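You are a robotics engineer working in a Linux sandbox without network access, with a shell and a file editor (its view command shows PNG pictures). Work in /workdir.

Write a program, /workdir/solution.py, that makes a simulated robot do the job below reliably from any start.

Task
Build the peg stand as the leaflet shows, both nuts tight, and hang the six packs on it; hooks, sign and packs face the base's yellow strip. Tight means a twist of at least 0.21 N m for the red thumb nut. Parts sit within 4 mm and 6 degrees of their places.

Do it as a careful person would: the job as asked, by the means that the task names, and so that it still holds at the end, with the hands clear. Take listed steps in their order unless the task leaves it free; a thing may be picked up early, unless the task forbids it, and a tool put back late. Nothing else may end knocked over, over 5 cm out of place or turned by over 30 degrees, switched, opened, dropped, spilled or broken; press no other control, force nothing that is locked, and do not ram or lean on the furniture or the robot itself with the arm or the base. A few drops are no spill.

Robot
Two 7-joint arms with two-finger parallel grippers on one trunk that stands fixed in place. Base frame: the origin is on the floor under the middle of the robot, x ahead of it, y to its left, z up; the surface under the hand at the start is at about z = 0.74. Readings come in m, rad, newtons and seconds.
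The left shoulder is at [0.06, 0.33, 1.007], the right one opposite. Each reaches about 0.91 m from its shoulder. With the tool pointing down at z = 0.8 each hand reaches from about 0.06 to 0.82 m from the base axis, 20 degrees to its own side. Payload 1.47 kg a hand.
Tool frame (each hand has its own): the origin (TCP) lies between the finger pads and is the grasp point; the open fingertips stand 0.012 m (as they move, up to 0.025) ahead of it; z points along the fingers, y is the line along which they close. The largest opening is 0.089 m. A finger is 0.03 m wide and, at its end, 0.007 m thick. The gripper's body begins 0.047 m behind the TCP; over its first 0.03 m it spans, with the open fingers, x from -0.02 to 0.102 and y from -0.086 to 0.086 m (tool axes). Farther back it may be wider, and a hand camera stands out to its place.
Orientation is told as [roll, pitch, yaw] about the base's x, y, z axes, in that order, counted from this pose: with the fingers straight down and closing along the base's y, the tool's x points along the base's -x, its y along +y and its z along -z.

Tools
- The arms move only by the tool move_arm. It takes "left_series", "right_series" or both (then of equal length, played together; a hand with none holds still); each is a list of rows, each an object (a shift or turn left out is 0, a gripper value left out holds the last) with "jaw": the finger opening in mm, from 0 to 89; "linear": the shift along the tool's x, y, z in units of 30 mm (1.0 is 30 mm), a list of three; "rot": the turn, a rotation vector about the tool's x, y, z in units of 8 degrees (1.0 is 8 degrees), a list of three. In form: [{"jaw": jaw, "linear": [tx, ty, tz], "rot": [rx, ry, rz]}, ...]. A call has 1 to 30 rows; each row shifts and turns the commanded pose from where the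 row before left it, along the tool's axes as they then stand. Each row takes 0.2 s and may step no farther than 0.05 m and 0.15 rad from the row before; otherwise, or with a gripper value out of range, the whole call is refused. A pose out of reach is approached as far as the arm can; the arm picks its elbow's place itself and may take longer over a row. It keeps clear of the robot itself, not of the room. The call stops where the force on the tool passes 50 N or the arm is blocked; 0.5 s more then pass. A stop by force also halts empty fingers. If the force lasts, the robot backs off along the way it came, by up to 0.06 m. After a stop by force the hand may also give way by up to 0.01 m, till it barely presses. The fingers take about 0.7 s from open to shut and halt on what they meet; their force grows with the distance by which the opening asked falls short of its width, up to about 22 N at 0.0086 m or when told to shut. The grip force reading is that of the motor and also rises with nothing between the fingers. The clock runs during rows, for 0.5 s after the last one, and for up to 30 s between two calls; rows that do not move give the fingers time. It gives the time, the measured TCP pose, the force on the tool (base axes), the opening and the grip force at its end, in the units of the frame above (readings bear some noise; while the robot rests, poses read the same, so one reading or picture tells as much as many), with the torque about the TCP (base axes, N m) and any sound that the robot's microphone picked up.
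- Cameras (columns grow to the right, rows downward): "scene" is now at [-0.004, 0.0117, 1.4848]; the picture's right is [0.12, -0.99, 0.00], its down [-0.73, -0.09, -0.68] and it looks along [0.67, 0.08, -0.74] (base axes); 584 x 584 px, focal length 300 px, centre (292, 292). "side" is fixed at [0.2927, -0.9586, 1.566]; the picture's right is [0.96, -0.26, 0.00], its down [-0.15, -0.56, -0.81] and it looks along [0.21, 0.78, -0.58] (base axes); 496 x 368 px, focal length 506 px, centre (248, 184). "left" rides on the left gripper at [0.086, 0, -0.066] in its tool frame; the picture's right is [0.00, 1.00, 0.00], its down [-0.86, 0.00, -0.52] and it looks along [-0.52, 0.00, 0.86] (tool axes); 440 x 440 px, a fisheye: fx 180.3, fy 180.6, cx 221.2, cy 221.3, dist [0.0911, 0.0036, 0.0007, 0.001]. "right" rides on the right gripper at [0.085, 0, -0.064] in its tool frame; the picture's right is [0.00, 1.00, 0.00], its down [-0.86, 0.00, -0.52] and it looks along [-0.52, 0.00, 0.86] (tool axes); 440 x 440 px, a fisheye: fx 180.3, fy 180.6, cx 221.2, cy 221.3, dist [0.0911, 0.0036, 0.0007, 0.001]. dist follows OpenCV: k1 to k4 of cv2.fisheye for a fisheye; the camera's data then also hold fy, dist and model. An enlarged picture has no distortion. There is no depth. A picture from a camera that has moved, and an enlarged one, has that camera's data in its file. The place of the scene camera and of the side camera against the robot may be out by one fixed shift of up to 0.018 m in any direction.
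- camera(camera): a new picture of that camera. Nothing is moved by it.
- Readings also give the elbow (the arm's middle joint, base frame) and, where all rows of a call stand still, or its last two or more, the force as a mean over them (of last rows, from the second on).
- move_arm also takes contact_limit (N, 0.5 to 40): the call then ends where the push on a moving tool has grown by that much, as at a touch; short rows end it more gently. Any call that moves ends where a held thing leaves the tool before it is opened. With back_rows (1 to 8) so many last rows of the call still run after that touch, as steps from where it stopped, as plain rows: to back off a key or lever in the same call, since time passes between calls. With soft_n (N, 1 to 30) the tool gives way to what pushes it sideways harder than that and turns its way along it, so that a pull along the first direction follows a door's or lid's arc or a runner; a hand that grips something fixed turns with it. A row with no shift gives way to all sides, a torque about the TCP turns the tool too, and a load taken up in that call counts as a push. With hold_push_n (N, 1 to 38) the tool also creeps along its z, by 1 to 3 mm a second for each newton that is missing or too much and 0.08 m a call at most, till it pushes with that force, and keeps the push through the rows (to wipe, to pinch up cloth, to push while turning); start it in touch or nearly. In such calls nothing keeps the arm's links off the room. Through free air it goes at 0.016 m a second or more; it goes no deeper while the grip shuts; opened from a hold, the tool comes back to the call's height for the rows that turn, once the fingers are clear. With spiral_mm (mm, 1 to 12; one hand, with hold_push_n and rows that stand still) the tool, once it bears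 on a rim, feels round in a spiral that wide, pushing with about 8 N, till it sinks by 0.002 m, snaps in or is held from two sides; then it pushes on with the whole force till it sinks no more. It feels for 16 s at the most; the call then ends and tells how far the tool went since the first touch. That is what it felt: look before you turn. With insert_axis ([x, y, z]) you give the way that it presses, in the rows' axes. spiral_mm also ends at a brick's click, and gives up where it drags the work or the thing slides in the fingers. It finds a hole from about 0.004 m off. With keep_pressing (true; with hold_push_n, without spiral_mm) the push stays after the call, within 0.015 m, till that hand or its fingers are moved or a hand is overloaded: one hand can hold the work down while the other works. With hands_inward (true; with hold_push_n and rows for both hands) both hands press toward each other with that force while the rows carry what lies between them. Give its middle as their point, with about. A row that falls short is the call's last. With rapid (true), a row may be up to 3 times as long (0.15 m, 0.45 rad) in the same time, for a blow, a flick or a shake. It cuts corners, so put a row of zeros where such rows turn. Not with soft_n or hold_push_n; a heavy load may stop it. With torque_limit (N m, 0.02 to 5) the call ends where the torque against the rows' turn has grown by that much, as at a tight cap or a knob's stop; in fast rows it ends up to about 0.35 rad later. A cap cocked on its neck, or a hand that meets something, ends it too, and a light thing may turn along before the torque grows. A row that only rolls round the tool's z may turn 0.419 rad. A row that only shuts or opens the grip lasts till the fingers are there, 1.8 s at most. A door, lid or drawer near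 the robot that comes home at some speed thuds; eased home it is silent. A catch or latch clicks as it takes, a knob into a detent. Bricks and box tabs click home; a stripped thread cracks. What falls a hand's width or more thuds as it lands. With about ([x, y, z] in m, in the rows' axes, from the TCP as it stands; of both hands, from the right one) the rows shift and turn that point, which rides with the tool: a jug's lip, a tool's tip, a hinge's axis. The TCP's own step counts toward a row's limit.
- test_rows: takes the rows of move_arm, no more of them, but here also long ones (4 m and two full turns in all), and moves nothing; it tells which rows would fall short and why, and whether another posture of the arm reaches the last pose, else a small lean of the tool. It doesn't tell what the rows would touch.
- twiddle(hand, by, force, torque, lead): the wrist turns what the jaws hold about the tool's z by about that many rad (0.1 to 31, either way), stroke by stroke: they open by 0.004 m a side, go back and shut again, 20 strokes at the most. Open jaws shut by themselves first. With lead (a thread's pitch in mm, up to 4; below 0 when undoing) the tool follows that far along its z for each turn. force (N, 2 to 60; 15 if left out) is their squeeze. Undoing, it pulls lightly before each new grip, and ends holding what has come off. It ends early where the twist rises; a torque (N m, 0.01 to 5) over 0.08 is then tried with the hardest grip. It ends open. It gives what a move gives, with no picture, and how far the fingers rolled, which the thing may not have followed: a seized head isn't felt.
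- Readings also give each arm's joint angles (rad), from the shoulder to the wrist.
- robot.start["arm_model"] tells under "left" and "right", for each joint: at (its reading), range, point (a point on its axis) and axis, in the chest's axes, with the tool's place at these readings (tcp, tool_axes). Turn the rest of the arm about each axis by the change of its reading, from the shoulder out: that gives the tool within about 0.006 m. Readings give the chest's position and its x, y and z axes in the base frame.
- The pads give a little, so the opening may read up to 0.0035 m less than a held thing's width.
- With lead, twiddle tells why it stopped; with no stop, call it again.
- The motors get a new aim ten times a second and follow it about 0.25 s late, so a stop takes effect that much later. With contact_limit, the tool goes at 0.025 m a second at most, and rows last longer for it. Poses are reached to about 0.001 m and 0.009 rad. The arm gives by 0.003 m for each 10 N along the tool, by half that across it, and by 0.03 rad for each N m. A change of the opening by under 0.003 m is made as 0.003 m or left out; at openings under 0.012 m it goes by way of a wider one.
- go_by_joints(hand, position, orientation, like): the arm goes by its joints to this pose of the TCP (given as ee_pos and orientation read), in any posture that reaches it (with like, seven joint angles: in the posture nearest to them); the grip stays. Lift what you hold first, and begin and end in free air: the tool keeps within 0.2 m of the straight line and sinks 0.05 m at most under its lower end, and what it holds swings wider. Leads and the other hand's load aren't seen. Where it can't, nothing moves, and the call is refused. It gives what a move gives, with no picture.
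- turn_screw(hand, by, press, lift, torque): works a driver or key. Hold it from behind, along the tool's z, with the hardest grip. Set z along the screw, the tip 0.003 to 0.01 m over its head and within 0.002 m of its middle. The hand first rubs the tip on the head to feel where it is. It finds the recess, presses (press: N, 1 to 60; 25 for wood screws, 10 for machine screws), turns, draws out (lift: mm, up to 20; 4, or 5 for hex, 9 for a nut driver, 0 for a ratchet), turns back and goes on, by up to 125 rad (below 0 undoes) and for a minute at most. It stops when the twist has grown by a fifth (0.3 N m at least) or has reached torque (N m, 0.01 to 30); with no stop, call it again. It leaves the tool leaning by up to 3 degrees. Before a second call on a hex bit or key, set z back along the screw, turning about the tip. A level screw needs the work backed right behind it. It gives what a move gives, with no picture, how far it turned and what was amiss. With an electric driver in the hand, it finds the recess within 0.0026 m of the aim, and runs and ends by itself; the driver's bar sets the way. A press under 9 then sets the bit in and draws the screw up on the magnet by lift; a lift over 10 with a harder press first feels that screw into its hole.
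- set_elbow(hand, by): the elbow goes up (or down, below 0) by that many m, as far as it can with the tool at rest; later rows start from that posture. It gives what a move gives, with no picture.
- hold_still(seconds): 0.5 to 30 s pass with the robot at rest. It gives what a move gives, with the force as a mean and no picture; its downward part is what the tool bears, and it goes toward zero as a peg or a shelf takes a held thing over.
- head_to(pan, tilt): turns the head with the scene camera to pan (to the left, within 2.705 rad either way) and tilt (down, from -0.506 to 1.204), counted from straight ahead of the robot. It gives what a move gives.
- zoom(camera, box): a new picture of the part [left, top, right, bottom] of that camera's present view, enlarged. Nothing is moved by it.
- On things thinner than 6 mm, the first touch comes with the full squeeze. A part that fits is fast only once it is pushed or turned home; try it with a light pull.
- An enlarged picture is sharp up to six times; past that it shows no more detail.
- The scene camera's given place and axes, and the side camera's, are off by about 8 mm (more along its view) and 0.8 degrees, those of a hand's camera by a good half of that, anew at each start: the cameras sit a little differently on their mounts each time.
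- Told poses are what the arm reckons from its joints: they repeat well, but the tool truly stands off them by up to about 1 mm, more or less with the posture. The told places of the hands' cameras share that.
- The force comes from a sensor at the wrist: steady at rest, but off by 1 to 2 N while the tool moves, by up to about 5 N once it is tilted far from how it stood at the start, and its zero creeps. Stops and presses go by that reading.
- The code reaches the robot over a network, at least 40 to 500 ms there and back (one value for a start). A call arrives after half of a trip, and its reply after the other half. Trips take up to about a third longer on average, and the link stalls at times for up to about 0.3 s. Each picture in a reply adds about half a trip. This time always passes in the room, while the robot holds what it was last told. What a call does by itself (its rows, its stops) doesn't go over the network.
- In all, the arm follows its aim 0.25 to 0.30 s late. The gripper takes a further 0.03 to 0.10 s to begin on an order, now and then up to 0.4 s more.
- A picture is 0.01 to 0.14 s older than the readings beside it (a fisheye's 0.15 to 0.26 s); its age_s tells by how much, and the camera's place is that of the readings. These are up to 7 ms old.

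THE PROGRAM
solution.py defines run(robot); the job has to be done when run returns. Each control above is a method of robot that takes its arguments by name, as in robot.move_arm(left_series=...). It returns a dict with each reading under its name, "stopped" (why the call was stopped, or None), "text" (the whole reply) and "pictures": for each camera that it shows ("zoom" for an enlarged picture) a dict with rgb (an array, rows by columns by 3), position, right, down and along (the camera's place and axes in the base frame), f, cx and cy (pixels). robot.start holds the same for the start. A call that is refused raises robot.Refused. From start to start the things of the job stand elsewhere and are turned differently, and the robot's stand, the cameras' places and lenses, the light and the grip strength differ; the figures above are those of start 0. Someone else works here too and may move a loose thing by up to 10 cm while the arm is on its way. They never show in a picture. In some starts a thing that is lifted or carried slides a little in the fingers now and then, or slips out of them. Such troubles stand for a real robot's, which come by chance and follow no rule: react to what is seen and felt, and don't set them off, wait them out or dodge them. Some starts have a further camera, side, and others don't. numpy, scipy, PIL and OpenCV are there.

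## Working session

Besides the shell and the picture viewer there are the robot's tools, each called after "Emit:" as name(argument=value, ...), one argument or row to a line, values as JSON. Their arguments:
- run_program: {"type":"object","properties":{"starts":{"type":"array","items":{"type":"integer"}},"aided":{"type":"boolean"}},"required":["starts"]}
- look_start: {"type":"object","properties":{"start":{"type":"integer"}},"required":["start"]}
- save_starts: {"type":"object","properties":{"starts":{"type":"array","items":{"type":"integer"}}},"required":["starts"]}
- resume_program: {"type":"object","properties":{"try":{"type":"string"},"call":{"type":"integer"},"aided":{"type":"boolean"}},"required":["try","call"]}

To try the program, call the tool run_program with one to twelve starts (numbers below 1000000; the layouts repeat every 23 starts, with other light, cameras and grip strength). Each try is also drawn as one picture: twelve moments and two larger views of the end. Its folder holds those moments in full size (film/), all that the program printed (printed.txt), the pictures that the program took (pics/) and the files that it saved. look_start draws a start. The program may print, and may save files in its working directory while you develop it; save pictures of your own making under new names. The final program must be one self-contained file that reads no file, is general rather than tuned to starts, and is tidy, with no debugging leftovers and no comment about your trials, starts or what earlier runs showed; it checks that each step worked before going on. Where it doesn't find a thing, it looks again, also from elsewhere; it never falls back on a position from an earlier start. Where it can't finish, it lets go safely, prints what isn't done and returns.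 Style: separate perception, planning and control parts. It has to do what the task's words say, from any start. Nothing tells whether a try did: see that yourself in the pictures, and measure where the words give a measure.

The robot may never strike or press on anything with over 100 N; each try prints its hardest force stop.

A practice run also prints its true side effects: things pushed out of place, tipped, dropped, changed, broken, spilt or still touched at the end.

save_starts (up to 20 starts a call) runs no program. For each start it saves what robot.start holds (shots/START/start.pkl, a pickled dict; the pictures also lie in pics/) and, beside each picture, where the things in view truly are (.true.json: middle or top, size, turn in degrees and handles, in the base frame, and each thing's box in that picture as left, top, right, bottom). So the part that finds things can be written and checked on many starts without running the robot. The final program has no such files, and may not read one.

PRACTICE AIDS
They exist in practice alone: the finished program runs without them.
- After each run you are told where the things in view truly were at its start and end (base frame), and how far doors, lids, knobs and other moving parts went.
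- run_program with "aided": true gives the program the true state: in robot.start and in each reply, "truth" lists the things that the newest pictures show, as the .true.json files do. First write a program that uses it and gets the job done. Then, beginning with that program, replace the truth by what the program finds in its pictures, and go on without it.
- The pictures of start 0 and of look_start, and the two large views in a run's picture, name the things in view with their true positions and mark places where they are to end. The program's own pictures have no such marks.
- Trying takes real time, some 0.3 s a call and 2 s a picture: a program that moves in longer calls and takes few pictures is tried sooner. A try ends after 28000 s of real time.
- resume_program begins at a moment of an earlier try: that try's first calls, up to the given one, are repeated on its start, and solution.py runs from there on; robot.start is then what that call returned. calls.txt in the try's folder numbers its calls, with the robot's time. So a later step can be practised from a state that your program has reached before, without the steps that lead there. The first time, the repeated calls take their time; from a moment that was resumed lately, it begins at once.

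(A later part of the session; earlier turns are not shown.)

```bash
cd /workdir && cat src/d_world.py src/g_control.py
```

```text
# ---------------------------------------------------------------------------
# Perception: what stands where
# ---------------------------------------------------------------------------

FIXTURES = ('board', 'tray', 'leaflet')
FLOORS = {'board': 12 * MM, 'tray': 4 * MM, 'base': SOCKET_FLOOR * MM}
HOMES = {'post': ('board', [mm(x, 80, 12) for x in (-45, 45)]),
         'hook': ('board', [mm(x, 0, 43) for x in (-60, 0, 60)]),
         'pack': ('tray', [mm(x, y, 4) for x, y in TRAY_PLACES])}
WORK_AREA = ((0.2, 0.95), (-0.6, 0.62))
SEARCH_DEPTH, SEARCH_HALF_WIDTH = 0.98, 0.72
CELL = 2.5 * MM
MAP_POINTS = grid(*WORK_AREA, CELL).reshape(len(np.arange(*WORK_AREA[0], CELL)), -1, 3)
FOUND = 0.5
# How far off a part may be measured (mm, degrees) when it sits in its place, and when it is on its stud or hook at all.
SEATS = collections.defaultdict(lambda: ((4, 4, 4), 5), hook=((5, 5, 5), 8), pack=((5.6, 2.8, 5.6), 5))
PERCHES = {'nut': ((4, 4, 10), 12), 'pack': ((15, 50, 12), 181)}


class Mishap(Exception):
    """A step did not go as planned; the scene has to be looked at anew."""


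class World:
    """What is known about the things on the table."""

    def __init__(self):
        self.bodies, self.last_seen, self.seatings = [], {}, collections.Counter()
        self.clutter, self.table_edge = np.zeros(MAP_POINTS.shape[:2], np.uint8), WORK_AREA[0][0]

    def one(self, kind):
        return next((body for body in self.bodies if body.kind == kind), None)

    def mounted(self, slot):
        if slot.host is None:
            return self.one('base')
        return next((body for body in self.bodies if body.slot is slot), None)

    def loose(self, shape):
        return [body for body in self.bodies if body.shape is shape and body.slot is None]

    def others(self, *left_out):
        return [body for body in self.bodies if body not in left_out]

    def forget(self, body):
        """Gives up a belief, but remembers where to look for the thing."""
        self.bodies, self.last_seen[body.shape] = self.others(body), body

    def lacks(self, shape):
        wanted = max(1, sum(slot.shape is shape for slot in STEPS))
        return wanted - sum(body.shape is shape for body in self.bodies)

    def put_base(self, pose):
        """Moves the base together with all that is mounted on it."""
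        base = self.one('base')
        shift = pose @ inverse(base.pose)
        for body in self.bodies:
            if body is base or body.slot:
                body.pose = shift @ body.pose

    def goal(self, slot):
        """Where a slot's part belongs, going by its host."""
        return self.mounted(slot.host).pose @ inverse(slot.host.pose) @ slot.pose

    def install(self, part, slot):
        part.pose, part.slot = self.goal(slot), slot

    def put_frame(self, pose):
        """Puts all that the posts carry where it would be with the base at this pose."""
        for body in self.bodies:
            if body.slot and body.kind != 'post':
                body.pose = pose @ body.slot.pose

    def misfit(self, part, slot):
        """How far a part's middle is from where it belongs, in the slot's axes, and how far it is turned."""
        goal = self.goal(slot)
        offset = apply(inverse(goal), part.middle) - part.shape.middle
        if part.kind in ('nut', 'post'):
            return offset, lean_of(part.pose)
        return offset, min(gap(goal, twin)[1] for twin in part.shape.twins(part.pose))

    def sits(self, part, slot, leniency=1.0):
        """Whether a part is in its place; the more often it was seated, the less is asked."""
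        (offset, angle), (reach, turned) = self.misfit(part, slot), SEATS[part.kind]
        leniency += 0.18 * max(self.seatings[slot] - 1, 0) ** 2
        return np.linalg.norm(offset / MM / reach) < leniency and angle < leniency * turned * DEG

    def perched(self, slot):
        """The loose nut or pack that is already on the slot's stud or hook, if there is one."""
        for part in self.loose(slot.shape) if slot.shape.kind in PERCHES else ():
            (offset, angle), (reach, turned) = self.misfit(part, slot), PERCHES[part.kind]
            if np.all(np.abs(offset) / MM < reach) and angle < turned * DEG:
                return part
        return None

    def rigid(self, *kinds):
        """The mounted parts of these kinds as one body in the base's frame; and all other bodies."""
        slots = [slot for slot in STEPS if slot.shape.kind in kinds and self.mounted(slot)]
        shape = Shape('stand')
        for slot in slots:
            shape.include(slot.shape, slot.pose[:3, 3])
        return Body(shape, self.one('base').pose), self.others(*map(self.mounted, slots))

    def homes(self, shape):
        """The places in which a part of this kind is supplied."""
        kind, places = HOMES.get(shape.kind, (None, ()))
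        holder = self.one(kind)
        if holder is None:
            return []
        return [holder.pose @ place @ spin(EZ, math.pi * k) for place in places for k in range(holder.shape.folds)]

    def on_floor(self, points):
        """The points set onto the table, or onto the board, tray or base where these cover it."""
        points = np.array(points)
        points[:, 2] = TABLE_Z
        for body in self.bodies:
            if body.kind in FLOORS:
                local = apply(inverse(body.pose), points)[:, :2]
                low, high = body.shape.solids[0, :, :2]
                points[np.all((local > low) & (local < high), 1), 2] += FLOORS[body.kind]
        return points

    def landing(self, body):
        """The pose in which a body that falls straight down first meets something."""
        poses = np.array([raised(body.pose, -drop) for drop in np.arange(0, 0.5, 2 * MM)])
        return poses[np.argmax(separation(poses, body.shape.solids, self.others(body) + [TABLE]) < 0)]

    def room_map(self, bodies):
        """For each cell of the table, how far it lies from these bodies, from clutter and from the table's rim."""
        taken = self.clutter.copy()
        for box in (box for body in bodies for box in body.corners.reshape(-1, 8, 3)):
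            cv2.fillConvexPoly(taken, cv2.convexHull(np.stack(cells(box)[::-1], 1).astype(np.int32)), 1)
        return cv2.distanceTransform(1 - taken, cv2.DIST_L2, 5) * CELL


def cells(points):
    """The rows and columns of the table's map in which the points lie."""
    index = np.rint((points[..., :2] - MAP_POINTS[0, 0, :2]) / CELL).astype(int)
    return tuple(np.moveaxis(np.clip(index, 0, np.array(MAP_POINTS.shape[:2]) - 1), -1, 0))


class Survey:
    """Brings the world up to date from a picture of much of the table."""

    def __init__(self, world, view):
        self.world, self.view = world, view

    def discover(self):
        """Looks for all things but the nuts, which are too small for it; the large things first."""
        for kind in ('base', *FIXTURES):
            self.seek(SHAPES[kind])
        for at_home, shape in itertools.product((True, True, False), PARTS):
            if shape.kind not in ('hook', 'nut') or at_home:
                self.seek(shape, at_home)

    def update(self):
        """Follows things that have shifted a little, and forgets those that are gone from their places."""
        world = self.world
        for body in [body for body in world.bodies if body.slot is None and self.exposed(body) > 0.5]:
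            seen, merit = locate(body.shape, body.pose, [self.view], world.others(body), 7)
            shifted = merit > FOUND and np.abs(seen.corners - body.corners).max() > 5 * MM and body.kind != 'nut'
            if body.kind == 'base' and (shifted or merit < FOUND):
                world.put_base(seen.pose if shifted else self.base_anew())
            elif merit < 0.7 * FOUND:
                world.forget(body)
            elif shifted:
                body.pose = seen.pose
        if [kind for kind in FIXTURES if self.seek(SHAPES[kind]) and kind != 'leaflet']:
            for shape in PARTS:
                self.seek(shape, at_home=True)

    def base_anew(self):
        """Where the base is found when it is looked for all over the table."""
        rest = World()
        rest.bodies = [body for body in self.world.bodies if body.kind != 'base' and body.slot is None]
        Survey(rest, self.view).seek(SHAPES['base'])
        return (rest.one('base') or self.world.one('base')).pose

    def exposed(self, body):
        """The share of a body that the picture should show."""
        points = apply(body.pose, body.shape.points[::4])
        screens = self.world.others(body) + self.view.screens
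        return np.mean(self.view.shows(self.view.project(points))
                       & ~hidden(points, self.view.pose[:3, 3], screens, -MM))

    def seek(self, shape, at_home=False):
        """Adds missing things of a shape, from where they are supplied or from anywhere. Gives how many."""
        lacking, rough = self.world.lacks(shape), not at_home and shape.radius > 0.1
        guesses = [] if lacking <= 0 else self.homes(shape) if at_home else self.votes(shape)
        found = [locate(shape, guess, [self.view], self.world.bodies, 20 if rough else 9, rough=rough)
                 for guess in guesses if self.has_room(Body(shape, guess), 12 * MM)]
        for body, merit in sorted(found, key=lambda pair: 0.08 * min(lean_of(pair[0].pose), 1) - pair[1]):
            if merit > FOUND and self.world.lacks(shape) > 0 and self.has_room(body, 6 * MM):
                self.world.bodies.append(body)
        return lacking - self.world.lacks(shape)

    def has_room(self, body, overlap):
        """Whether the body could be there without sticking in another thing."""
        others = [other for other in self.world.bodies if (body.kind, other.kind) != ('post', 'board')]
        return body.clearance(others) > -overlap and all(
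            np.linalg.norm(other.middle - body.middle) > 0.015 for other in others)

    def homes(self, shape):
        homes = self.world.homes(shape)
        if shape.kind != 'pack':
            return homes
        return [home for home in homes if likeness(shape, home, [self.view], self.world.bodies)[0] > 0.2]

    def votes(self, shape):
        large = shape.kind in FIXTURES or shape.kind == 'base'
        xs, ys = WORK_AREA
        places = grid((xs[0], xs[1] + 0.2 * large), ys, (12 if large else 6) * MM)
        claims = [body for body in self.world.bodies if body.kind not in FLOORS or body.shape.colour == shape.colour]
        poses = vote(shape, self.view, places if large else self.world.on_floor(places), shape.rests,
                     silhouettes(self.view, claims + self.view.screens), 4 if large else 8)
        return poses + [pose @ spin(EZ, math.pi) for pose in poses[:1] if shape.kind == 'sign']

    def signs(self, shape, earlier):
        """How much each pixel hints at a missing part: by a change since an earlier view, else by its colour."""
        view, world = self.view, self.world
        known = grown(silhouettes(view, [body for body in world.bodies if body.kind not in FLOORS]), 3)
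        if earlier:
            likely = np.maximum(view.traces(shape), 0.3 * (1 - earlier.traces(shape)))
            uncovered = grown(silhouettes(view, earlier.screens), 10)
            return view.changes(earlier) * likely * (1 - 0.75 * known) * ~uncovered
        large_clutter = grown(~grown(world.clutter == 0, 12), 16)[cells(view.floor)]
        return 0.2 * (~known & ~large_clutter) * view.traces(shape)

    def clues(self, shape, earlier=None):
        """Points over which the picture hints at a missing part, the clearest first."""
        view, world = self.view, self.world
        x, y, _ = np.moveaxis(view.floor, -1, 0)
        searched = (x > world.table_edge) & (x < SEARCH_DEPTH) & (np.abs(y) < SEARCH_HALF_WIDTH)
        signs = self.signs(shape, earlier) * searched * ~grown(silhouettes(view, view.screens), 10)
        eye = view.pose[:3, 3]
        size = shape.radius * view.f * -view.pose[2, 2] / (eye[2] - TABLE_Z)
        signs = cv2.GaussianBlur(signs.astype(np.float32), (0, 0), 0.5 * size, borderType=cv2.BORDER_CONSTANT)
        while signs.max() > 0.013:
            column, row = cv2.minMaxLoc(signs)[3]
            cv2.circle(signs, (column, row), int(1.5 * size) + 1, 0, -1)
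            foot = view.floor[row, column]
            ray = foot + np.outer(np.arange(0, 0.22, 0.002) / (eye[2] - TABLE_Z), eye - foot)
            floor = ray[np.argmax(ray[:, 2] >= world.on_floor(ray)[:, 2])]
            top = ray[np.argmin(hidden(ray, eye, world.bodies, 0.0))]
            yield from [floor, top] if top[2] > floor[2] + 0.03 else [floor]

    def map_clutter(self):
        """Marks the cells that are not bare table, though no known thing covers them, and all before its edge."""
        pixels = self.view.project(MAP_POINTS)
        known = grown(silhouettes(self.view, self.world.bodies), 7)
        clutter = self.view.sample(pixels, self.view.colour('table') + known) < 0.5
        clutter = cv2.morphologyEx(clutter.astype(np.uint8), cv2.MORPH_OPEN, np.ones((2, 2), np.uint8))
        middle = np.abs(MAP_POINTS[0, :, 1]) < 0.25
        nearest = min(cells(body.corners)[0].min() for body in self.world.bodies)
        edge = max(np.flatnonzero(clutter[:nearest, middle].mean(1) > 0.4), default=0)
        clutter[:edge + 3] = clutter[-1] = clutter[:, [0, -1]] = 1
        self.world.clutter, self.world.table_edge = clutter, MAP_POINTS[edge, 0, 0]


# ---------------------------------------------------------------------------
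# Control: the robot
# ---------------------------------------------------------------------------

ROW_SHIFT, ROW_TURN, ROWS_PER_CALL = 0.030, 8 * DEG, 30
FREE_STEP, CARRY_STEP, FINE_STEP, CREEP_STEP = 0.045, 0.028, 0.005, 0.002


def row_between(a, b):
    twist = twist_between(a, b)
    return {'linear': (twist[:3] / ROW_SHIFT).tolist(), 'rot': (twist[3:] / ROW_TURN).tolist()}


def rows_through(poses, step):
    """Rows that lead from the first pose through the others; poses that lie close together share a row."""
    rows, last = [], poses[0]
    for pose, following in zip(poses[1:], [*poses[2:], None]):
        if following is not None and step > FINE_STEP and np.all(np.array(gap(last, following)) < (step, 0.145)):
            continue
        distance, angle = gap(last, pose)
        count = max(1, math.ceil(distance / step), math.ceil(angle / 0.145))
        rows += [row_between(blend(last, pose, k / count), blend(last, pose, (k + 1) / count)) for k in range(count)]
        last = pose
    return rows


class Rig:
    """The robot and its latest readings."""

    def __init__(self, robot):
        self.robot, self.readings = robot, dict(robot.start)
        self.arms = [Arm(self, 'left', 1), Arm(self, 'right', -1)]

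    def call(self, control, **arguments):
        """Works a control. Gives why it stopped, or an empty text."""
        reply = getattr(self.robot, control)(**arguments)
        self.readings.update(reply)
        for arm in self.arms:
            if arm.held:
                arm.held.pose = arm.pose @ arm.offset
        return reply['stopped'] or ''

    def play(self, series, **options):
        """Plays rows, given by arm, in as many calls as they need."""
        for first in range(0, max(map(len, series.values())), ROWS_PER_CALL):
            stop = self.call('move_arm', **options, **{
                arm.name + '_series': rows[first:first + ROWS_PER_CALL] for arm, rows in series.items()})
            if stop:
                return stop
        return ''

    def picture(self, camera):
        return self.robot.camera(camera=camera)['pictures'][camera]

    def zoom(self, camera, box):
        return self.robot.zoom(camera=camera, box=[float(edge) for edge in box])['pictures']['zoom']

    def limbs(self):
        return [body for arm in self.arms for body in arm.limbs()]


class Arm:
    """One arm with its gripper, and what it holds: the body, the grip and the body's pose in the tool frame."""

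    def __init__(self, rig, name, sign):
        self.rig, self.name, self.sign = rig, name, sign
        self.held = self.grip = self.offset = None
        self.failures = []
        start = rig.readings
        self.shoulder = np.array(start['chest position']) + start['arm_model'][name]['point'][1]
        self.lens = start['pictures'][name]
        self.eye = inverse(self.pose) @ picture_pose(self.lens)

    def reading(self, name):
        return np.array(self.rig.readings[f'{self.name}_{name}'], float)

    @property
    def pose(self):
        axes = Rotation.from_euler('xyz', self.reading('orientation')).as_matrix() @ FINGERS_DOWN
        return frame(self.reading('ee_pos'), axes)

    @property
    def width(self):
        return float(np.clip(self.reading('grip_width') / MM, 0, 89))

    @property
    def joints(self):
        return self.reading('joint angles')

    @property
    def hand(self):
        return Body(hand_shape(round(self.width)), self.pose)

    def limbs(self):
        """The hand, the shoulder, the forearm and the upper arm."""
        joints = [self.pose[:3, 3] - WRIST_BACK * self.pose[:3, 2], self.reading('elbow'), self.shoulder]
        bodies = [self.hand, Body(block('shoulder', (-80, 100), (-95, 95), (-60, 75)), frame(self.shoulder))]
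        for a, b in zip(joints, joints[1:]):
            x = unit(b - a)
            y = unit(np.cross(EZ + 0.01 * EX, x))
            link = block('link', (-40, np.linalg.norm(b - a) / MM + 40), (-60, 60), (-65, 65))
            bodies.append(Body(link, frame(a, np.column_stack([x, y, np.cross(x, y)]))))
        return bodies

    def move(self, *poses, step=FINE_STEP, **options):
        return self.rig.play({self: rows_through([self.pose, *poses], step)}, **options)

    def can_follow(self, poses):
        """Asks the robot whether the arm reaches all along a way."""
        picks = np.unique(np.linspace(0, len(poses) - 1, ROWS_PER_CALL + 1).round().astype(int))
        way = [self.pose] + [poses[k] for k in picks[1:]]
        reply = self.rig.robot.test_rows(**{self.name + '_series': [row_between(a, b) for a, b in zip(way, way[1:])]})
        return not any('fall short' in key for key in reply)

    def swing_to(self, pose, like):
        """Goes by the joints to a pose, in the posture nearest to these angles, where the robot allows it."""
        orientation = Rotation.from_matrix(pose[:3, :3] @ FINGERS_DOWN).as_euler('xyz')
        with contextlib.suppress(self.rig.robot.Refused):
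            self.rig.call('go_by_joints', hand=self.name, position=pose[:3, 3].tolist(),
                          orientation=orientation.tolist(), like=[float(angle) for angle in like])

    def settle(self, pose, **options):
        """Moves to a pose close by and corrects what is left over."""
        for _ in range(3):
            distance, angle = gap(self.pose, pose)
            if distance < 0.6 * MM and angle < 0.6 * DEG:
                break
            stop = self.move(pose, **options)
            if stop:
                return stop
        return ''

    def set_jaw(self, opening):
        return self.rig.play({self: [{'jaw': float(opening)}]})

    def take(self, body, grip):
        self.held, self.grip, self.offset = body, grip, inverse(grip.pose)
        body.pose = self.pose @ self.offset

    def tool_for(self, pose):
        """The tool's pose that puts the held thing into this one."""
        return pose @ inverse(self.offset)

    def grips_well(self):
        return abs(self.width - self.grip.width) < 1.3

    def grips_anything(self):
        return self.width > self.grip.squeeze + 1.3

    def let_go(self):
        self.set_jaw(self.grip.opening)
        self.held = None

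    def feel_in(self, push, radius):
        """Presses down and feels round for the hole."""
        down = self.pose[:3, :3].T @ -EZ
        return self.rig.play({self: [{}] * 6}, hold_push_n=push, spiral_mm=radius, insert_axis=down.tolist())
```

```bash
cd /workdir && cat src/e_observer.py src/b_parts.py
```

```text
# How far a held thing is usually off in the fingers, and how far it may be: shift (mm) and pivot (degrees).
IN_HAND = {'post': ((0.8, 0.7), (3, 6)), 'bar': ((1.2, 1.0), (3, 1.5)), 'sign': ((1.2, 1.0), (3, 1.5)),
           'hook': ((0.4, 0.3), (3, 6)), 'nut': ((0.2, 0.5), (3, 6)), 'pack': ((0.2, 0.3), (1, 2))}
HOOK_PLAY, STUD_PLAY = play(0.8, 0, 0.5, 0.7, 0.3, 0.7), play(1.4, 1.4)
SLIDES = np.array([0, 7, 14, 21]) * MM


class Observer:
    """Takes the pictures and measures things in them."""

    def __init__(self, rig, world):
        self.rig, self.world = rig, world
        self.cameras = {name: Camera(name) for name in ('scene', 'left', 'right')}
        self.overview = self.table = None
        self.complete_in = {}
        self.random = np.random.default_rng(0)

    def hand_view(self, arm, points, margin):
        """An enlarged picture of the points from a hand's camera, or None if they lie outside its field."""
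        camera, lens = self.cameras[arm.name], arm.lens
        local = apply(inverse(arm.pose @ arm.eye @ camera.mount), np.reshape(points, (-1, 3)))
        sideways = np.linalg.norm(local[:, :2], axis=1, keepdims=True) + 1e-9
        angle = np.arctan2(sideways, local[:, 2:])
        bent = angle * np.polyval([*lens['dist'][::-1], 1], np.minimum(angle, 1.2) ** 2)
        if angle.min() > 62 * DEG:
            return None
        pixels = lens['f'] * bent * local[:, :2] / sideways + (lens['cx'], lens['cy'])
        size = lens['rgb'].shape[0]
        box = square_box(pixels, size, lens['f'] * margin / np.linalg.norm(local, axis=1).min(), 0.3 * size, 0.1 * size)
        fingers = Body(hand_shape(round(arm.width), whole=False), arm.pose)
        return View(camera, self.rig.zoom(arm.name, box), [fingers])

    def scene_view(self, point, margin):
        """An enlarged picture of a point from the head, or None if the robot hides all of it."""
        eye, screens = self.overview.pose[:3, 3], self.rig.limbs()
        if hidden(point + 0.6 * margin * np.array([0 * EX, EX, -EX, EY, -EY]), eye, screens, 0.0).all():
            return None
        size = self.overview.size[0]
        box = square_box(self.overview.project([point]), size, self.overview.f * margin / np.linalg.norm(eye - point))
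        return View(self.cameras['scene'], self.rig.zoom('scene', box), screens)

    def table_view(self):
        """The whole work area, put together from two enlarged pictures."""
        (near, far), _ = WORK_AREA
        (u, top), (_, bottom) = self.overview.project([(far, 0, TABLE_Z + 0.15), (near, 0, TABLE_Z)])
        side = min(bottom - top, self.overview.size[0] / 2.2)
        left, right = (self.rig.zoom('scene', (x, top, x + side, top + side)) for x in (u - side, u))
        rgb = np.hstack([left['rgb'], right['rgb']])
        return View(self.cameras['scene'], {**left, 'rgb': rgb}, self.rig.limbs())

    def first_survey(self):
        """Finds things roughly, while the cameras' mounts are not known yet."""
        self.world.bodies = []
        for camera in self.cameras.values():
            camera.mount = np.eye(4)
        self.overview = View(self.cameras['scene'], self.rig.picture('scene'))
        self.table = self.table_view()
        learn_grey([self.table], grid((0.45, 0.8), (-0.25, 0.25), 0.01))
        Survey(self.world, self.table).discover()

    def calibrate(self, hand_views):
        """Learns how each camera truly sits from what they all see of the base, and finds things anew."""
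        base = self.world.one('base')
        for name in ('left', 'right'):
            learn_grey([view for view in hand_views if view.camera.name == name],
                       base.position + grid((-0.3, 0.15), (-0.25, 0.25), 0.01) * (1, 1, 0))
        views, cameras = [self.table, *hand_views], list(self.cameras.values())
        for view in views:
            seen, others = base.at(base.pose), self.world.others(base)
            snap(seen, play(35, 35, yaw=3), [view], others)
            snap(seen, play(5, 5, 12, 1, 1, 1), [view], others)
            fit([seen], [play(10, 10, 10, 1, 1, 1)], [view], others, reach=(3, 2, 1, 1), view_play=play())
            view.error = inverse(view.pose) @ base.pose @ inverse(seen.pose) @ view.pose
        fit([base], [play(30, 30, yaw=3)], views, self.world.others(base), cameras, reach=(1.5, 1.5, 1, 1))
        for _ in range(2):
            self.world.bodies = [base]
            Survey(self.world, self.table).discover()
            marks = [body for body in self.world.bodies if body.kind in ('base', 'bar', 'sign', 'board')]
            support = fit(marks, [level_play(body, 6) for body in marks], views, self.world.others(*marks), cameras,
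                          reach=(3, 2, 1.2, 0.8, 0.6))
        self.complete_in = dict.fromkeys(PARTS, self.table)
        return support[0] > 0.35

    def map_clutter(self):
        Survey(self.world, self.table).map_clutter()

    def survey(self):
        self.table = self.table_view()
        Survey(self.world, self.table).update()
        self.complete_in.update({shape: self.table for shape in PARTS if not self.world.lacks(shape)})

    def head_clues(self, shape):
        """Where a missing part may be, going by the head's picture and by where it was last."""
        survey = Survey(self.world, self.table)
        clues = [*itertools.islice(survey.clues(shape, self.complete_in[shape]), 3),
                 *itertools.islice(survey.clues(shape), 3)]
        if last := self.world.last_seen.get(shape):
            sight = self.table.pose[:3, 3] - last.middle
            clues.insert(int(last.strayed), last.middle - sight / sight[2] * np.ptp(last.corners[:, 2]) / 2)
            clues.insert(2, self.world.on_floor([last.middle])[0])
        return clues

    def hand_clues(self, arm, shape, point):
        view = self.hand_view(arm, point, 0.3)
        return list(itertools.islice(Survey(self.world, view).clues(shape), 2)) if view else []

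    def study(self, shape, point, views):
        """Looks in several views for a part that lies anyhow near a point. Gives whether it is there."""
        changed, others = self.table.changes(self.complete_in[shape]), self.world.bodies
        last = self.world.last_seen.get(shape)
        guesses = [locate(shape, last.pose, views, others, 10, 4)[0].pose] if last else []

        def novelty(points):
            return self.table.sample(self.table.project(points), changed)

        body, merit = any_pose(shape, views, point, others, novelty, self.random, guesses)
        if merit > 0.9 * FOUND:
            self.world.bodies.append(body)
            self.world.last_seen.pop(shape, None)
        return merit > 0.9 * FOUND

    def close_views(self, arm, points, margin):
        """Pictures of each point from the hand and from the head, as far as they see it."""
        views = [view for point in points
                 for view in (self.hand_view(arm, point, margin), self.scene_view(point, margin))]
        return [view for view in views if view]

    def inspect(self, arm, body):
        """Measures a loose thing from close by."""
        views = [self.hand_view(arm, body.corners, 0.014)]
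        if body.shape.radius > 0.1:
            views.append(self.scene_view(body.middle, body.shape.radius + 0.02))
        seen, merit = locate(body.shape, body.pose, [view for view in views if view], self.world.others(body), 8, 0.5)
        if merit < 0.8 * FOUND:
            raise Mishap(f'the {body.kind} is not where it was')
        body.pose = seen.pose

    def examine(self, arm, views):
        """Finds out whether the held thing has slid in the fingers. Gives the play that it then has."""
        held = arm.held
        pads = inverse(held.pose) @ arm.pose @ mm(z=fingertip(arm.grip.width) - 6)
        downward = frame(axes=held.pose[:3, :3].T)
        (shift, pivot), (far_shift, far_pivot) = IN_HAND[held.kind]
        near = play(shift, 0.15, 0, 0.2, pivot, 0.2, pads) + play(z=shift / 2, about=downward)
        far = play(far_shift, 0.3, 0, 0.4, far_pivot, 0.4, pads) + play(z=4.5, about=downward)
        reconsider(held, near, far, views, self.world.bodies, 0.12, SLIDES)
        arm.offset = inverse(arm.pose) @ held.pose
        return near

    def align(self, arm, slot):
        """Measures the stand and the held part together. Gives the pose in which the part belongs."""
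        world, held = self.world, arm.held
        stand, others = world.rigid('base', 'post', 'bar', 'sign')
        views = self.close_views(arm, apply(world.goal(slot), slot.foci), 0.05)
        if held.kind in ('post', 'pack'):
            views.append(self.hand_view(arm, arm.pose[:3, 3], 0.035))
        in_hand = self.examine(arm, views)
        whole = [view for view in [self.scene_view(stand.middle, 0.19)] if view]
        if held.kind == 'pack':
            reconsider(stand, level_play(stand, 1.2), level_play(stand, 8), whole, others, 0.2)
            fit([held], [in_hand], views, world.others(held))
        else:
            reconsider(stand, level_play(stand, 1.2), level_play(stand, 8), views + whole, others, 0.15)
            support = fit([stand, held], [level_play(stand, 1.2), in_hand], views, [b for b in others if b is not held])
            if min(support) < 0.2:
                raise Mishap(f'the {slot.name} and its place are not to be seen together')
        arm.offset = inverse(arm.pose) @ held.pose
        world.put_base(stand.pose)
        if held.kind == 'pack':
            world.put_frame(stand.pose)
            refine(world.mounted(slot.host), HOOK_PLAY, views, world.bodies)
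        elif slot.host.host:
            self.measure_frame(views + whole)
        if held.kind == 'nut':
            return refine(Body(STUD, world.goal(slot)), STUD_PLAY, views, [held])
        return world.goal(slot)

    def measure_frame(self, views):
        """Measures the top of the stand by itself: tightening a nut can make the posts lean in their sockets."""
        top, others = self.world.rigid('bar', 'sign')
        lean = 3 if any(body.slot and body.kind == 'nut' for body in others) else 1
        self.world.put_frame(refine(top, level_play(top, lean), views, others))

    def seen_in(self, arm, part, slot):
        """The part as it is seen at its slot, and how well it matches there."""
        goal = self.world.goal(slot)
        views = self.close_views(arm, [apply(goal, part.shape.middle)], min(part.shape.radius + 0.015, 0.16))
        side, height = (1.5, 8) if part.kind == 'nut' else (6, 2)
        return locate(part.shape, goal, views, self.world.others(part), side, height)


def square_box(pixels, size, margin, largest=math.inf, border=0.0):
    """A square round the pixels that lies inside the border of a picture of this size."""
    low, high = np.clip([pixels.min(0), pixels.max(0)], border, size - border)
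    half = float(np.clip((high - low).max() / 2 + margin, size / 12, min(largest, size / 2 - border)))
    middle = np.clip((low + high) / 2, half + border, size - half - border)
    return (*(middle - half), *(middle + half))


# ---------------------------------------------------------------------------
# Models of the parts, the fixtures and the hand (mm)
# ---------------------------------------------------------------------------

TABLE_Z = 0.74
UP = np.eye(4)
COLOURS = ('green', 'pink', 'blue')
STUD_X, HOOK_X, PACK_Y = (-130, 130), (-80, 0, 80), (-27, -51.7)
FRAME_Y, SOCKET_FLOOR, POST_TOP, BAR_TOP, RAIL_TOP, STUD_TIP = 40, 10, 155, 171, 179, 191
PACK_HOLE, ROD_Z = 94, -14
TRAY_PLACES = list(itertools.product((-45, 45), (-65, 0, 65)))


def fingertip(opening):
    """How far the fingertips stand ahead of the TCP (mm) at an opening (mm)."""
    return math.sqrt(52 ** 2 - (opening / 2 - 10) ** 2) - 26.8


@functools.lru_cache(None)
def hand_shape(opening, pad=0.0, whole=True):
    """The gripper in its tool frame, grown by `pad` except round the fingers; fingers alone unless `whole`."""
    shape, inner, tip = Shape('hand'), opening / 2, fingertip(opening)
    for side in (-1, 1):
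        shape.solid((-15, 15), (side * inner, side * (inner + 7)), (tip - 10, tip))
        shape.solid((-15, 15), (side * inner, side * (inner + 14)), (tip - 40, tip - 10))
        shape.solid((-15, 15), (side * (inner + 3), side * (inner + 18)), (tip - 55, tip - 40))
        shape.solid((-8, 8), (side * (inner + 10), side * (inner + 32 + pad)), (-47, tip - 45))
        shape.solid((-8, 8), (side * 20, side * (min(inner + 50, 88) + pad)), (-80, tip - 58))
    body = (((-24, 24), 52, (-80, -47)), ((-38, 38), 52, (-150, -80)), ((-58, -30), 20, (-140, -85)),
            ((-46, 46), 46, (-290, -150)), ((38, 80), 8, (-130, -85)), ((75, 110), 14, (-98, -62)))
    for xs, y, zs in body if whole else body[:1]:
        shape.solid((xs[0] - pad, xs[1] + pad), (-y - pad, y + pad), (zs[0] - pad, zs[1] + pad))
    return shape


def block(kind, xs, ys, zs):
    shape = Shape(kind)
    shape.solid(xs, ys, zs)
    return shape


Grip = collections.namedtuple('Grip', 'pose width opening squeeze cost firm')


def add_grips(shape, point, across, width, gap, pitches, overlaps, offsets=(0,), toward=-EZ, give=None, cost=0.0,
              firm=True):
    """Grips that close along `across` on a point, the fingers pitched about that line (mm, degrees).

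    The fingertips pass the point by an overlap, and the pads' middles lie beside it by an offset. A soft
    thing is squeezed only by `give`. Only a firm grip is good enough to mount the part with.
    """
    for side, pitch, overlap, offset in itertools.product((1, -1), pitches, overlaps, offsets):
        z = turn(across * pitch * DEG) @ toward
        x = np.cross(across, z)
        position = point - z * (fingertip(width) - overlap) + x * offset
        pose = frame(position * MM, np.column_stack([side * x, side * across, z]))
        if separation(pose, hand_shape(width + 1).solids, [Body(shape, UP)])[0] > -0.2 * MM:
            weakness = abs(offset) / 20 + (max(overlaps) - overlap) / 12
            shape.grips.append(Grip(pose, width, width + 2 * gap, width - give if give else 0.0, cost + weakness, firm))


def both_ways(*angles):
    return sorted({side * angle for angle in angles for side in (-1, 1)})


def base_shape():
    shape = Shape('base', 'black')
    shape.box((-150, 150), (-70, 70), (0, SOCKET_FLOOR), foot=False)
    shape.rectangle((-130, 130), (-64, -46), 10.5)
    for x in STUD_X:
        shape.socket(x, FRAME_Y, 12.1, 8.35, (SOCKET_FLOOR, 44))
    shape.paint('black', (-150, 150), (-70, 70), (5, 10))
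    shape.mark('yellow', itertools.product((-124, -105, -90, 90, 105, 124), (-55,), (10,)), 1.2)
    for x, across in itertools.product(STUD_X, (EX, EY)):
        add_grips(shape, (x, FRAME_Y, 32), across, 24.2, 9, range(-45, 46, 15), (12,))
    return shape


def post_shape():
    shape = Shape('post', 'white', folds=4, settling=2)
    shape.box((-8, 8), (-8, 8), (0, 145))
    shape.rod((0, 0, 145), (0, 0, 180), 2.9)
    shape.solid((-2.2, 2.2), (-2.2, 2.2), (145, 181))
    shape.paint('white', (-8, 8), (-8, 8), (0, 145))
    shape.rests = shape.lying(UP, spin(EY, 90 * DEG))
    add_grips(shape, (0, 0, 128), EY, 16.1, 11, range(0, 51, 10), (12,))
    for z in (128, 100, 70, 35):
        add_grips(shape, (0, 0, z), EY, 16.1, 4, (45, 58, 74, 90, 110), (5, 1, -2), cost=0.8 + abs(z - 100) / 100,
                  firm=z > 60)
    return shape


def bar_shape():
    shape = Shape('bar', 'white', folds=2)
    shape.box((-145, 145), (-10, 10), (0, 16))
    for x in STUD_X:
        shape.circle((x, 0, 16), EZ, 3.75)
    for x, side in itertools.product(HOOK_X, (-1, 1)):
        shape.box((x + side * 10.7, x + side * 14.3), (-12.4, 12.4), (0, 15.9))
    shape.paint('white', (-145, 145), (-10, 10), (0, 16), halo=5)
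    shape.mark('white', [(x, 0, 16) for x in STUD_X], -0.3)
    shape.rests = shape.lying(UP, spin(EX, 90 * DEG))
    for pitch, overlap in ((0, 6.3), (10, 3.8), (20, 1.4)):
        add_grips(shape, (0, 0, 8), EY, 24.7, 8, both_ways(pitch), (overlap,), cost=pitch / 25)
    for x, width in ((0, 24.7), (-40, 20.1), (40, 20.1), (-80, 24.7), (80, 24.7), (-112, 20.1), (112, 20.1)):
        add_grips(shape, (x, 0, 8), EY, width, 3.5, both_ways(0, 25), (6, 0), cost=1 + abs(x) / 80, firm=abs(x) < 50)
        add_grips(shape, (x, 0, 8), EZ, 16.1, 4, (0, 180), (6, 0), toward=EY, cost=1 + abs(x) / 80, firm=False)
    return shape


def sign_shape():
    shape = Shape('sign', 'yellow')
    shape.box((-145, 145), (-10, 10), (4, 8))
    shape.box((-85, 85), (-1.5, 1.5), (8, 53), foot=False)
    for side in (-1, 1):
        shape.circle((side * 130, 0, 8), EZ, 3.85)
        shape.box((side * 115, side * 145), (-10, 10), (0, 4))
    shape.paint('yellow', (-145, 145), (-10, 10), (3, 8))
    shape.paint('yellow', (-85, 85), (-1.5, 1.5), (44, 53), 0.6)
    tag = list(itertools.product((44, 58, 72), (0,), (20, 29, 38)))
    shape.mark('red', [(x, 0, 40) for x in (44, 58, 72)], 0.3, face=-EY)
    shape.mark('yellow', tag, -0.5, face=-EY)
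    shape.mark('yellow', [(-x, y, z) for x, y, z in tag], 0.6, face=EY)
    shape.rests = shape.lying(UP, spin(EX, 100.7 * DEG), spin(EX, -100.7 * DEG))
    shape.rockings = [mm(z=36.5) @ spin(EX, angle * DEG) @ mm(z=-34) for angle in (-18, -10, 10, 18)]
    add_grips(shape, (0, 0, 28), EY, 2.9, 14, range(-30, 31, 10), (12,))
    for x in (-55, 0, 55):
        add_grips(shape, (x, 0, 36), EY, 2.9, 6, both_ways(0, 35), (8,), cost=1 + abs(x) / 80)
        add_grips(shape, (x, 0, 28.5), EZ, 49.1, 4, (0, 180), (1, -2), toward=EY, cost=2, firm=False)
    for side in (-1, 1):
        add_grips(shape, (side * 92, 0, 6), EZ, 3.9, 6, (0, 180), (-3.5,), toward=EY, cost=1.3, firm=False)
        add_grips(shape, (side * 130, 0, 4), EZ, 8.1, 5, both_ways(0, 30, 150) + [180], (6, 0), toward=EY, cost=1,
                  firm=False)
    return shape


def hook_shape():
    shape = Shape('hook', 'steel', pitch=1.5)
    shape.box((-10, 10), (-13, 13), (0, 2), foot=False)
    for side in (-1, 1):
        shape.box((-10, 10), (side * 10.8, side * 13), (-17, 0))
    shape.rod((0, -13, ROD_Z), (0, -63, ROD_Z), 2)
    shape.rod((0, -63, ROD_Z), (0, -73, -9), 2)
    shape.solid((-1.6, 1.6), (-65, -13), (ROD_Z - 1.6, ROD_Z + 1.6))
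    shape.circle((0, -73, -9), (0, -2, 1), 2)
    shape.solid((-1.3, 1.3), (-72.3, -67), (-12.5, -8.5))
    shape.mark('steel', itertools.product((-6, 6), (-12, 12), (-9, 0)))
    shape.mark('steel', [(0, y, ROD_Z) for y in range(-60, -15, 6)])
    shape.rests = shape.lying(*(spin(EY, k * 90 * DEG) for k in range(4)))
    add_grips(shape, (0, 0, -3), EY, 26.4, 8, range(-40, 41, 10), (5,))
    add_grips(shape, (0, 0, -4), EY, 26.4, 3.5, both_ways(0, 30, 55, 72, 90, 115, 140), (6, 1, -3), (0, -9, 9),
              cost=0.8)
    add_grips(shape, (0, 0, -7), EX, 20.1, 3.5, range(-135, 181, 45), (5, -1), cost=1.2, firm=False)
    for y, roll in itertools.product((-33, -55), np.arange(0, 360, 22.5)):
        across, _, toward = turn(roll * DEG * EY).T
        add_grips(shape, (0, y, ROD_Z), across, 3.9, 4, (-45, -25, 0, 25), (3,), toward=toward, cost=2.5, firm=False)
    return shape


def nut_shape():
    shape = Shape('nut', 'red', folds=16, settling=15)
    for z, radius in ((5, 13.85), (16, 13.85), (0, 7), (16, 3.2), (0, 3.2)):
        shape.circle((0, 0, z), EZ, radius, int(10 + 2.2 * radius))
    for a, b in ((9.5, 9.5), (13, 3), (3, 13)):
        shape.solid((-a, a), (-b, b), (5, 16))
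    shape.solid((-4.8, 4.8), (-4.8, 4.8), (0, 5))
    for way in (turn(k * 45 * DEG * EZ) @ EX for k in range(8)):
        shape.mark('red', [11 * way + 7 * EZ])
        shape.mark('rosy', [11 * way + 14 * EZ])
        shape.mark('rosy', [6 * way + 16 * EZ], face=EZ)
        shape.mark('red', [5 * way], -1, face=-EZ)
        shape.mark('red', [16.5 * way + 18 * EZ], -1, way, EZ)
        shape.mark('red', [16.5 * way + 3 * EZ], -1, way, -EZ)
    shape.rests = shape.lying(UP, spin(EY, 90 * DEG), spin(EY, 180 * DEG))
    add_grips(shape, (0, 0, 10.5), EY, 28.1, 7, (0,), (7.5,))
    add_grips(shape, (0, 0, 10.5), EY, 28.1, 6, range(0, 106, 15), (7, 4), (0, -5, 5, -10, 10), cost=0.2, firm=False)
    add_grips(shape, (0, 0, 7.5), EY, 28.1, 6, (120, 135, 150, 180), (4,), (0, -5, 5, -10, 10), cost=0.5, firm=False)
    return shape


def pack_shape(colour):
    shape = Shape('pack', colour, pitch=3, settling=4.5)
    shape.box((-28, 28), (-11, 11), (0, 77))
    shape.edges((-28, 28), (-1.5, 1.5), (77, 108))
    for xs, zs in (((-28, -6), (77, 108)), ((6, 28), (77, 108)), ((-9, 9), (77, 88)), ((-9, 9), (100, 108))):
        shape.solid(xs, (-1.5, 1.5), zs)
    for y in (-1.5, 1.5):
        shape.circle((0, y, PACK_HOLE), EY, 6, 20)
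    shape.paint(colour, (-28, 28), (-1.5, 1.5), (72, 108))
    shape.mark(colour, itertools.product((-20, 0, 20), (-7, 7), (77,)), 0.4)
    for side in (-1, 1):
        shape.mark(colour, itertools.product((side * 28,), (-5, 5), (35, 50, 68)), 0.4, face=side * EX)
    shape.mark('tinted', itertools.product((-23, -15, 15, 23), (-11,), (42, 54, 71)), 0.5, face=-EY)
    shape.mark('tinted', itertools.product((-23, -15, 15, 23), (11,), (42, 54, 71)), -1.2, face=EY)
    shape.rests = shape.lying(UP, *(spin(axis, side * 90 * DEG) for axis in (EX, EY) for side in (-1, 1)))
    add_grips(shape, (0, 0.5, 75), EX, 55.1, 6, (-25, -15, 0, 8, 15, 25, 35), (9,), (0, -4, 4, -8, 8), give=2.5)
    for z in (60, 35):
        add_grips(shape, (0, 0, z), EX, 55.1, 4, both_ways(42, 56, 72, 90, 115), (5, 0, -4), give=2.5, cost=1,
                  firm=False)
    for x, z in ((-16, 60), (16, 60), (-16, 30), (16, 30)):
        add_grips(shape, (x, 0, z), EY, 21.3, 5, [np.sign(x) * pitch for pitch in (15, 42, 56, 72, 90, 115)], (4,),
                  give=2.5, cost=1.2, firm=False)
    return shape


def stud_shape():
    shape = Shape('stud', pitch=0.6)
    shape.rod((0, 0, 1), (0, 0, STUD_TIP - RAIL_TOP), 2.9)
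    shape.solid((-2, 2), (-2, 2), (0, STUD_TIP - RAIL_TOP))
    for angle, (radius, weight) in itertools.product(range(0, 360, 20), ((2.2, -1), (3.7, 1))):
        before, way, after = (turn((angle + step) * DEG * EZ)[:, 0] for step in (-10, 0, 10))
        shape.mark('tinted', [radius * way + z * EZ for z in (3, 5, 7)], weight, before, after)
    return shape


def board_shape():
    shape = Shape('board', 'wood', pitch=4)
    shape.box((-95, 95), (-150, 110), (0, 12), foot=False)
    shape.box((-90, 90), (-10, 10), (12, 43), foot=False)
    for x in (-45, 45):
        shape.socket(x, 80, 14.5, 8.5, (12, 34))
    shape.paint('wood', (-95, 95), (-150, 110), (0, 12))
    return shape


def tray_shape():
    shape = Shape('tray', 'wood', folds=2, pitch=4)
    shape.solid((-93, 93), (-98, 98), (0, 4))
    for side in (-1, 1):
        shape.box((side * 88, side * 93), (-98, 98), (0, 25), foot=False)
        shape.box((-93, 93), (side * 93, side * 98), (0, 25), foot=False)
        for along in np.linspace(-85, 85, 6):
            for x, y, face in ((side * 91, along, side * EX), (along, side * 96, side * EY)):
                shape.mark('wood', [(x, y, 19)], 1 / 24)
                shape.mark('wood', [(x, y, 29) + 6 * face], -1 / 24, face, EZ)
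                shape.mark('wood', [(x, y, -4) + 6 * face], -1 / 24, face, -EZ)
    shape.mark('goods', [(x + side * 16, y, 90) for x, y in TRAY_PLACES for side in (-1, 1)], 0.6)
    return shape


def leaflet_shape():
    shape = Shape('leaflet', 'white', pitch=8)
    shape.box((-211, 211), (0, 4), (0, 300))
    shape.mark('white', itertools.product((-200, -160, -35, 10, 195), (0,), (12, 45, 80)))
    shape.mark('white', itertools.product((-222, 222), (0,), (15, 45)), -0.5)
    shape.mark('white', itertools.product((-180, -60, 60, 180), (0,), (-12,)), -0.5)
    shape.mark('black', itertools.product((38, 165), (0,), (35, 50)), 0.6)
    shape.mark('yellow', itertools.product((60, 140), (0,), (19, 66)), 0.3)
    shape.rests = [spin(EX, -30 * DEG)]
    return shape


SHAPES = {shape.kind: shape for shape in (
    base_shape(), post_shape(), bar_shape(), sign_shape(), hook_shape(), nut_shape(),
    board_shape(), tray_shape(), leaflet_shape())}
PACKS = {colour: pack_shape(colour) for colour in COLOURS}
PARTS = [*PACKS.values(), *(SHAPES[kind] for kind in ('bar', 'sign', 'post', 'hook', 'nut'))]
STUD = stud_shape()
TABLE = Body(block('table', (-500, 2000), (-2000, 2000), (-200, 0)), flat(0, 0, TABLE_Z))


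class Slot:
    """A part's place in the stand.

    `pose` is given in the base's frame, and `host` is the slot that it is measured from. `entry` is the
    way in, `mouth` the height (mm) at which the part could first touch, and `foci` are the points (mm)
    to look at, all in the slot's frame.
    """

    def __init__(self, name, shape, place, host=None, mouth=0.0, foci=((0, 0, 0),), entry=None):
        self.name, self.shape, self.pose, self.host = name, shape, mm(*place), host
        self.mouth, self.foci = mouth * MM, np.array(foci) * MM
        self.entry = [mm(z=mouth + 10)] if entry is None else entry


def leaflet_steps():
    """The slots in the leaflet's order."""
    sides = ('left', 'right')
    base = Slot('base', SHAPES['base'], (0, 0, 0))
    posts = [Slot(f'{side} post', SHAPES['post'], (x, FRAME_Y, SOCKET_FLOOR), base, 34, [(0, 0, 35)])
             for side, x in zip(sides, STUD_X)]
    bar = Slot('cross bar', SHAPES['bar'], (0, FRAME_Y, POST_TOP), base, STUD_TIP - POST_TOP,
               [(x, 0, 40) for x in STUD_X])
    hooks = [Slot(f'hook for the {colour} packs', SHAPES['hook'], (x, FRAME_Y, BAR_TOP), bar, 17, [(0, -10, 5)])
             for colour, x in zip(COLOURS, HOOK_X)]
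    sign = Slot('sign', SHAPES['sign'], (0, FRAME_Y, BAR_TOP), bar, STUD_TIP - BAR_TOP,
                [(x, 0, 22) for x in STUD_X])
    nuts = [Slot(f'{side} nut', SHAPES['nut'], (x, FRAME_Y, RAIL_TOP), sign, STUD_TIP - RAIL_TOP, [(0, 0, 15)])
            for side, x in zip(sides, STUD_X)]
    packs = []
    for (row, y), (colour, x, hook) in itertools.product(zip(('rear', 'front'), PACK_Y), zip(COLOURS, HOOK_X, hooks)):
        hole_z = ROD_Z - 2.5
        way = ((-95, -30), (-86, -9), (-73, -9), (-63, ROD_Z), (y, ROD_Z))
        packs.append(Slot(f'{row} {colour} pack', PACKS[colour], (x, FRAME_Y + y, BAR_TOP + hole_z - PACK_HOLE), hook,
                          foci=[(0, -55 - y, PACK_HOLE)], entry=[mm(0, a - y, b - hole_z) for a, b in way]))
    return [base, *posts, bar, *hooks, sign, *nuts, *packs]


STEPS = leaflet_steps()
```

```bash
cd /workdir && ls runs/031_start507 runs/031_start507/film; tail -150 runs/031_start507/calls.txt | cut -c1-170 | head -70
```

```text
runs/031_start507:
calls.txt
film
film.png
pics
printed.txt
solution.py

runs/031_start507/film:
00_0s.png
01_38s.png
02_87s.png
03_140s.png
04_210s.png
05_297s.png
06_453s.png
07_620s.png
08_824s.png
09_970s.png
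10_1140s.png
11_1292s.png
446 971.6 s zoom
447 972.5 s test_rows
448 973.7 s move_arm
449 975.3 s move_arm
450 977.7 s move_arm
451 980.1 s move_arm
452 980.5 s test_rows
453 983.7 s move_arm
454 984.2 s zoom
455 984.9 s zoom
456 986.5 s zoom
457 987.2 s test_rows
458 995.0 s move_arm
459 995.5 s zoom
460 996.1 s test_rows
461 999.5 s move_arm
462 999.9 s zoom
463 1000.6 s test_rows
464 1007.6 s move_arm
465 1014.6 s move_arm
466 1016.4 s move_arm
467 1016.8 s zoom
468 1024.5 s test_rows
469 1027.6 s move_arm
470 1029.6 s move_arm
471 1030.1 s test_rows
472 1034.9 s move_arm
473 1035.4 s zoom
474 1036.0 s zoom
475 1036.9 s test_rows
476 1038.0 s move_arm
477 1040.7 s move_arm
478 1043.1 s move_arm
479 1045.3 s move_arm
480 1045.8 s test_rows
481 1049.4 s move_arm
482 1049.8 s zoom
483 1050.5 s zoom
484 1052.2 s zoom
485 1053.0 s test_rows
486 1058.3 s move_arm
487 1058.8 s zoom
488 1059.5 s test_rows
489 1062.9 s move_arm
490 1063.3 s zoom
491 1064.0 s test_rows
492 1071.0 s move_arm
493 1078.0 s move_arm
494 1079.7 s move_arm
495 1080.2 s zoom
496 1088.3 s test_rows
497 1090.8 s move_arm
498 1092.0 s move_arm
499 1092.5 s test_rows
500 1095.8 s move_arm
501 1096.3 s zoom
502 1097.0 s zoom
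503 1097.8 s test_rows
504 1099.0 s move_arm
505 1101.6 s move_arm
506 1104.0 s move_arm
507 1106.4 s move_arm
508 1106.9 s test_rows
509 1109.3 s move_arm
510 1109.8 s zoom
511 1110.4 s zoom
512 1112.1 s zoom
513 1112.8 s test_rows
514 1119.8 s move_arm
515 1120.3 s zoom
```

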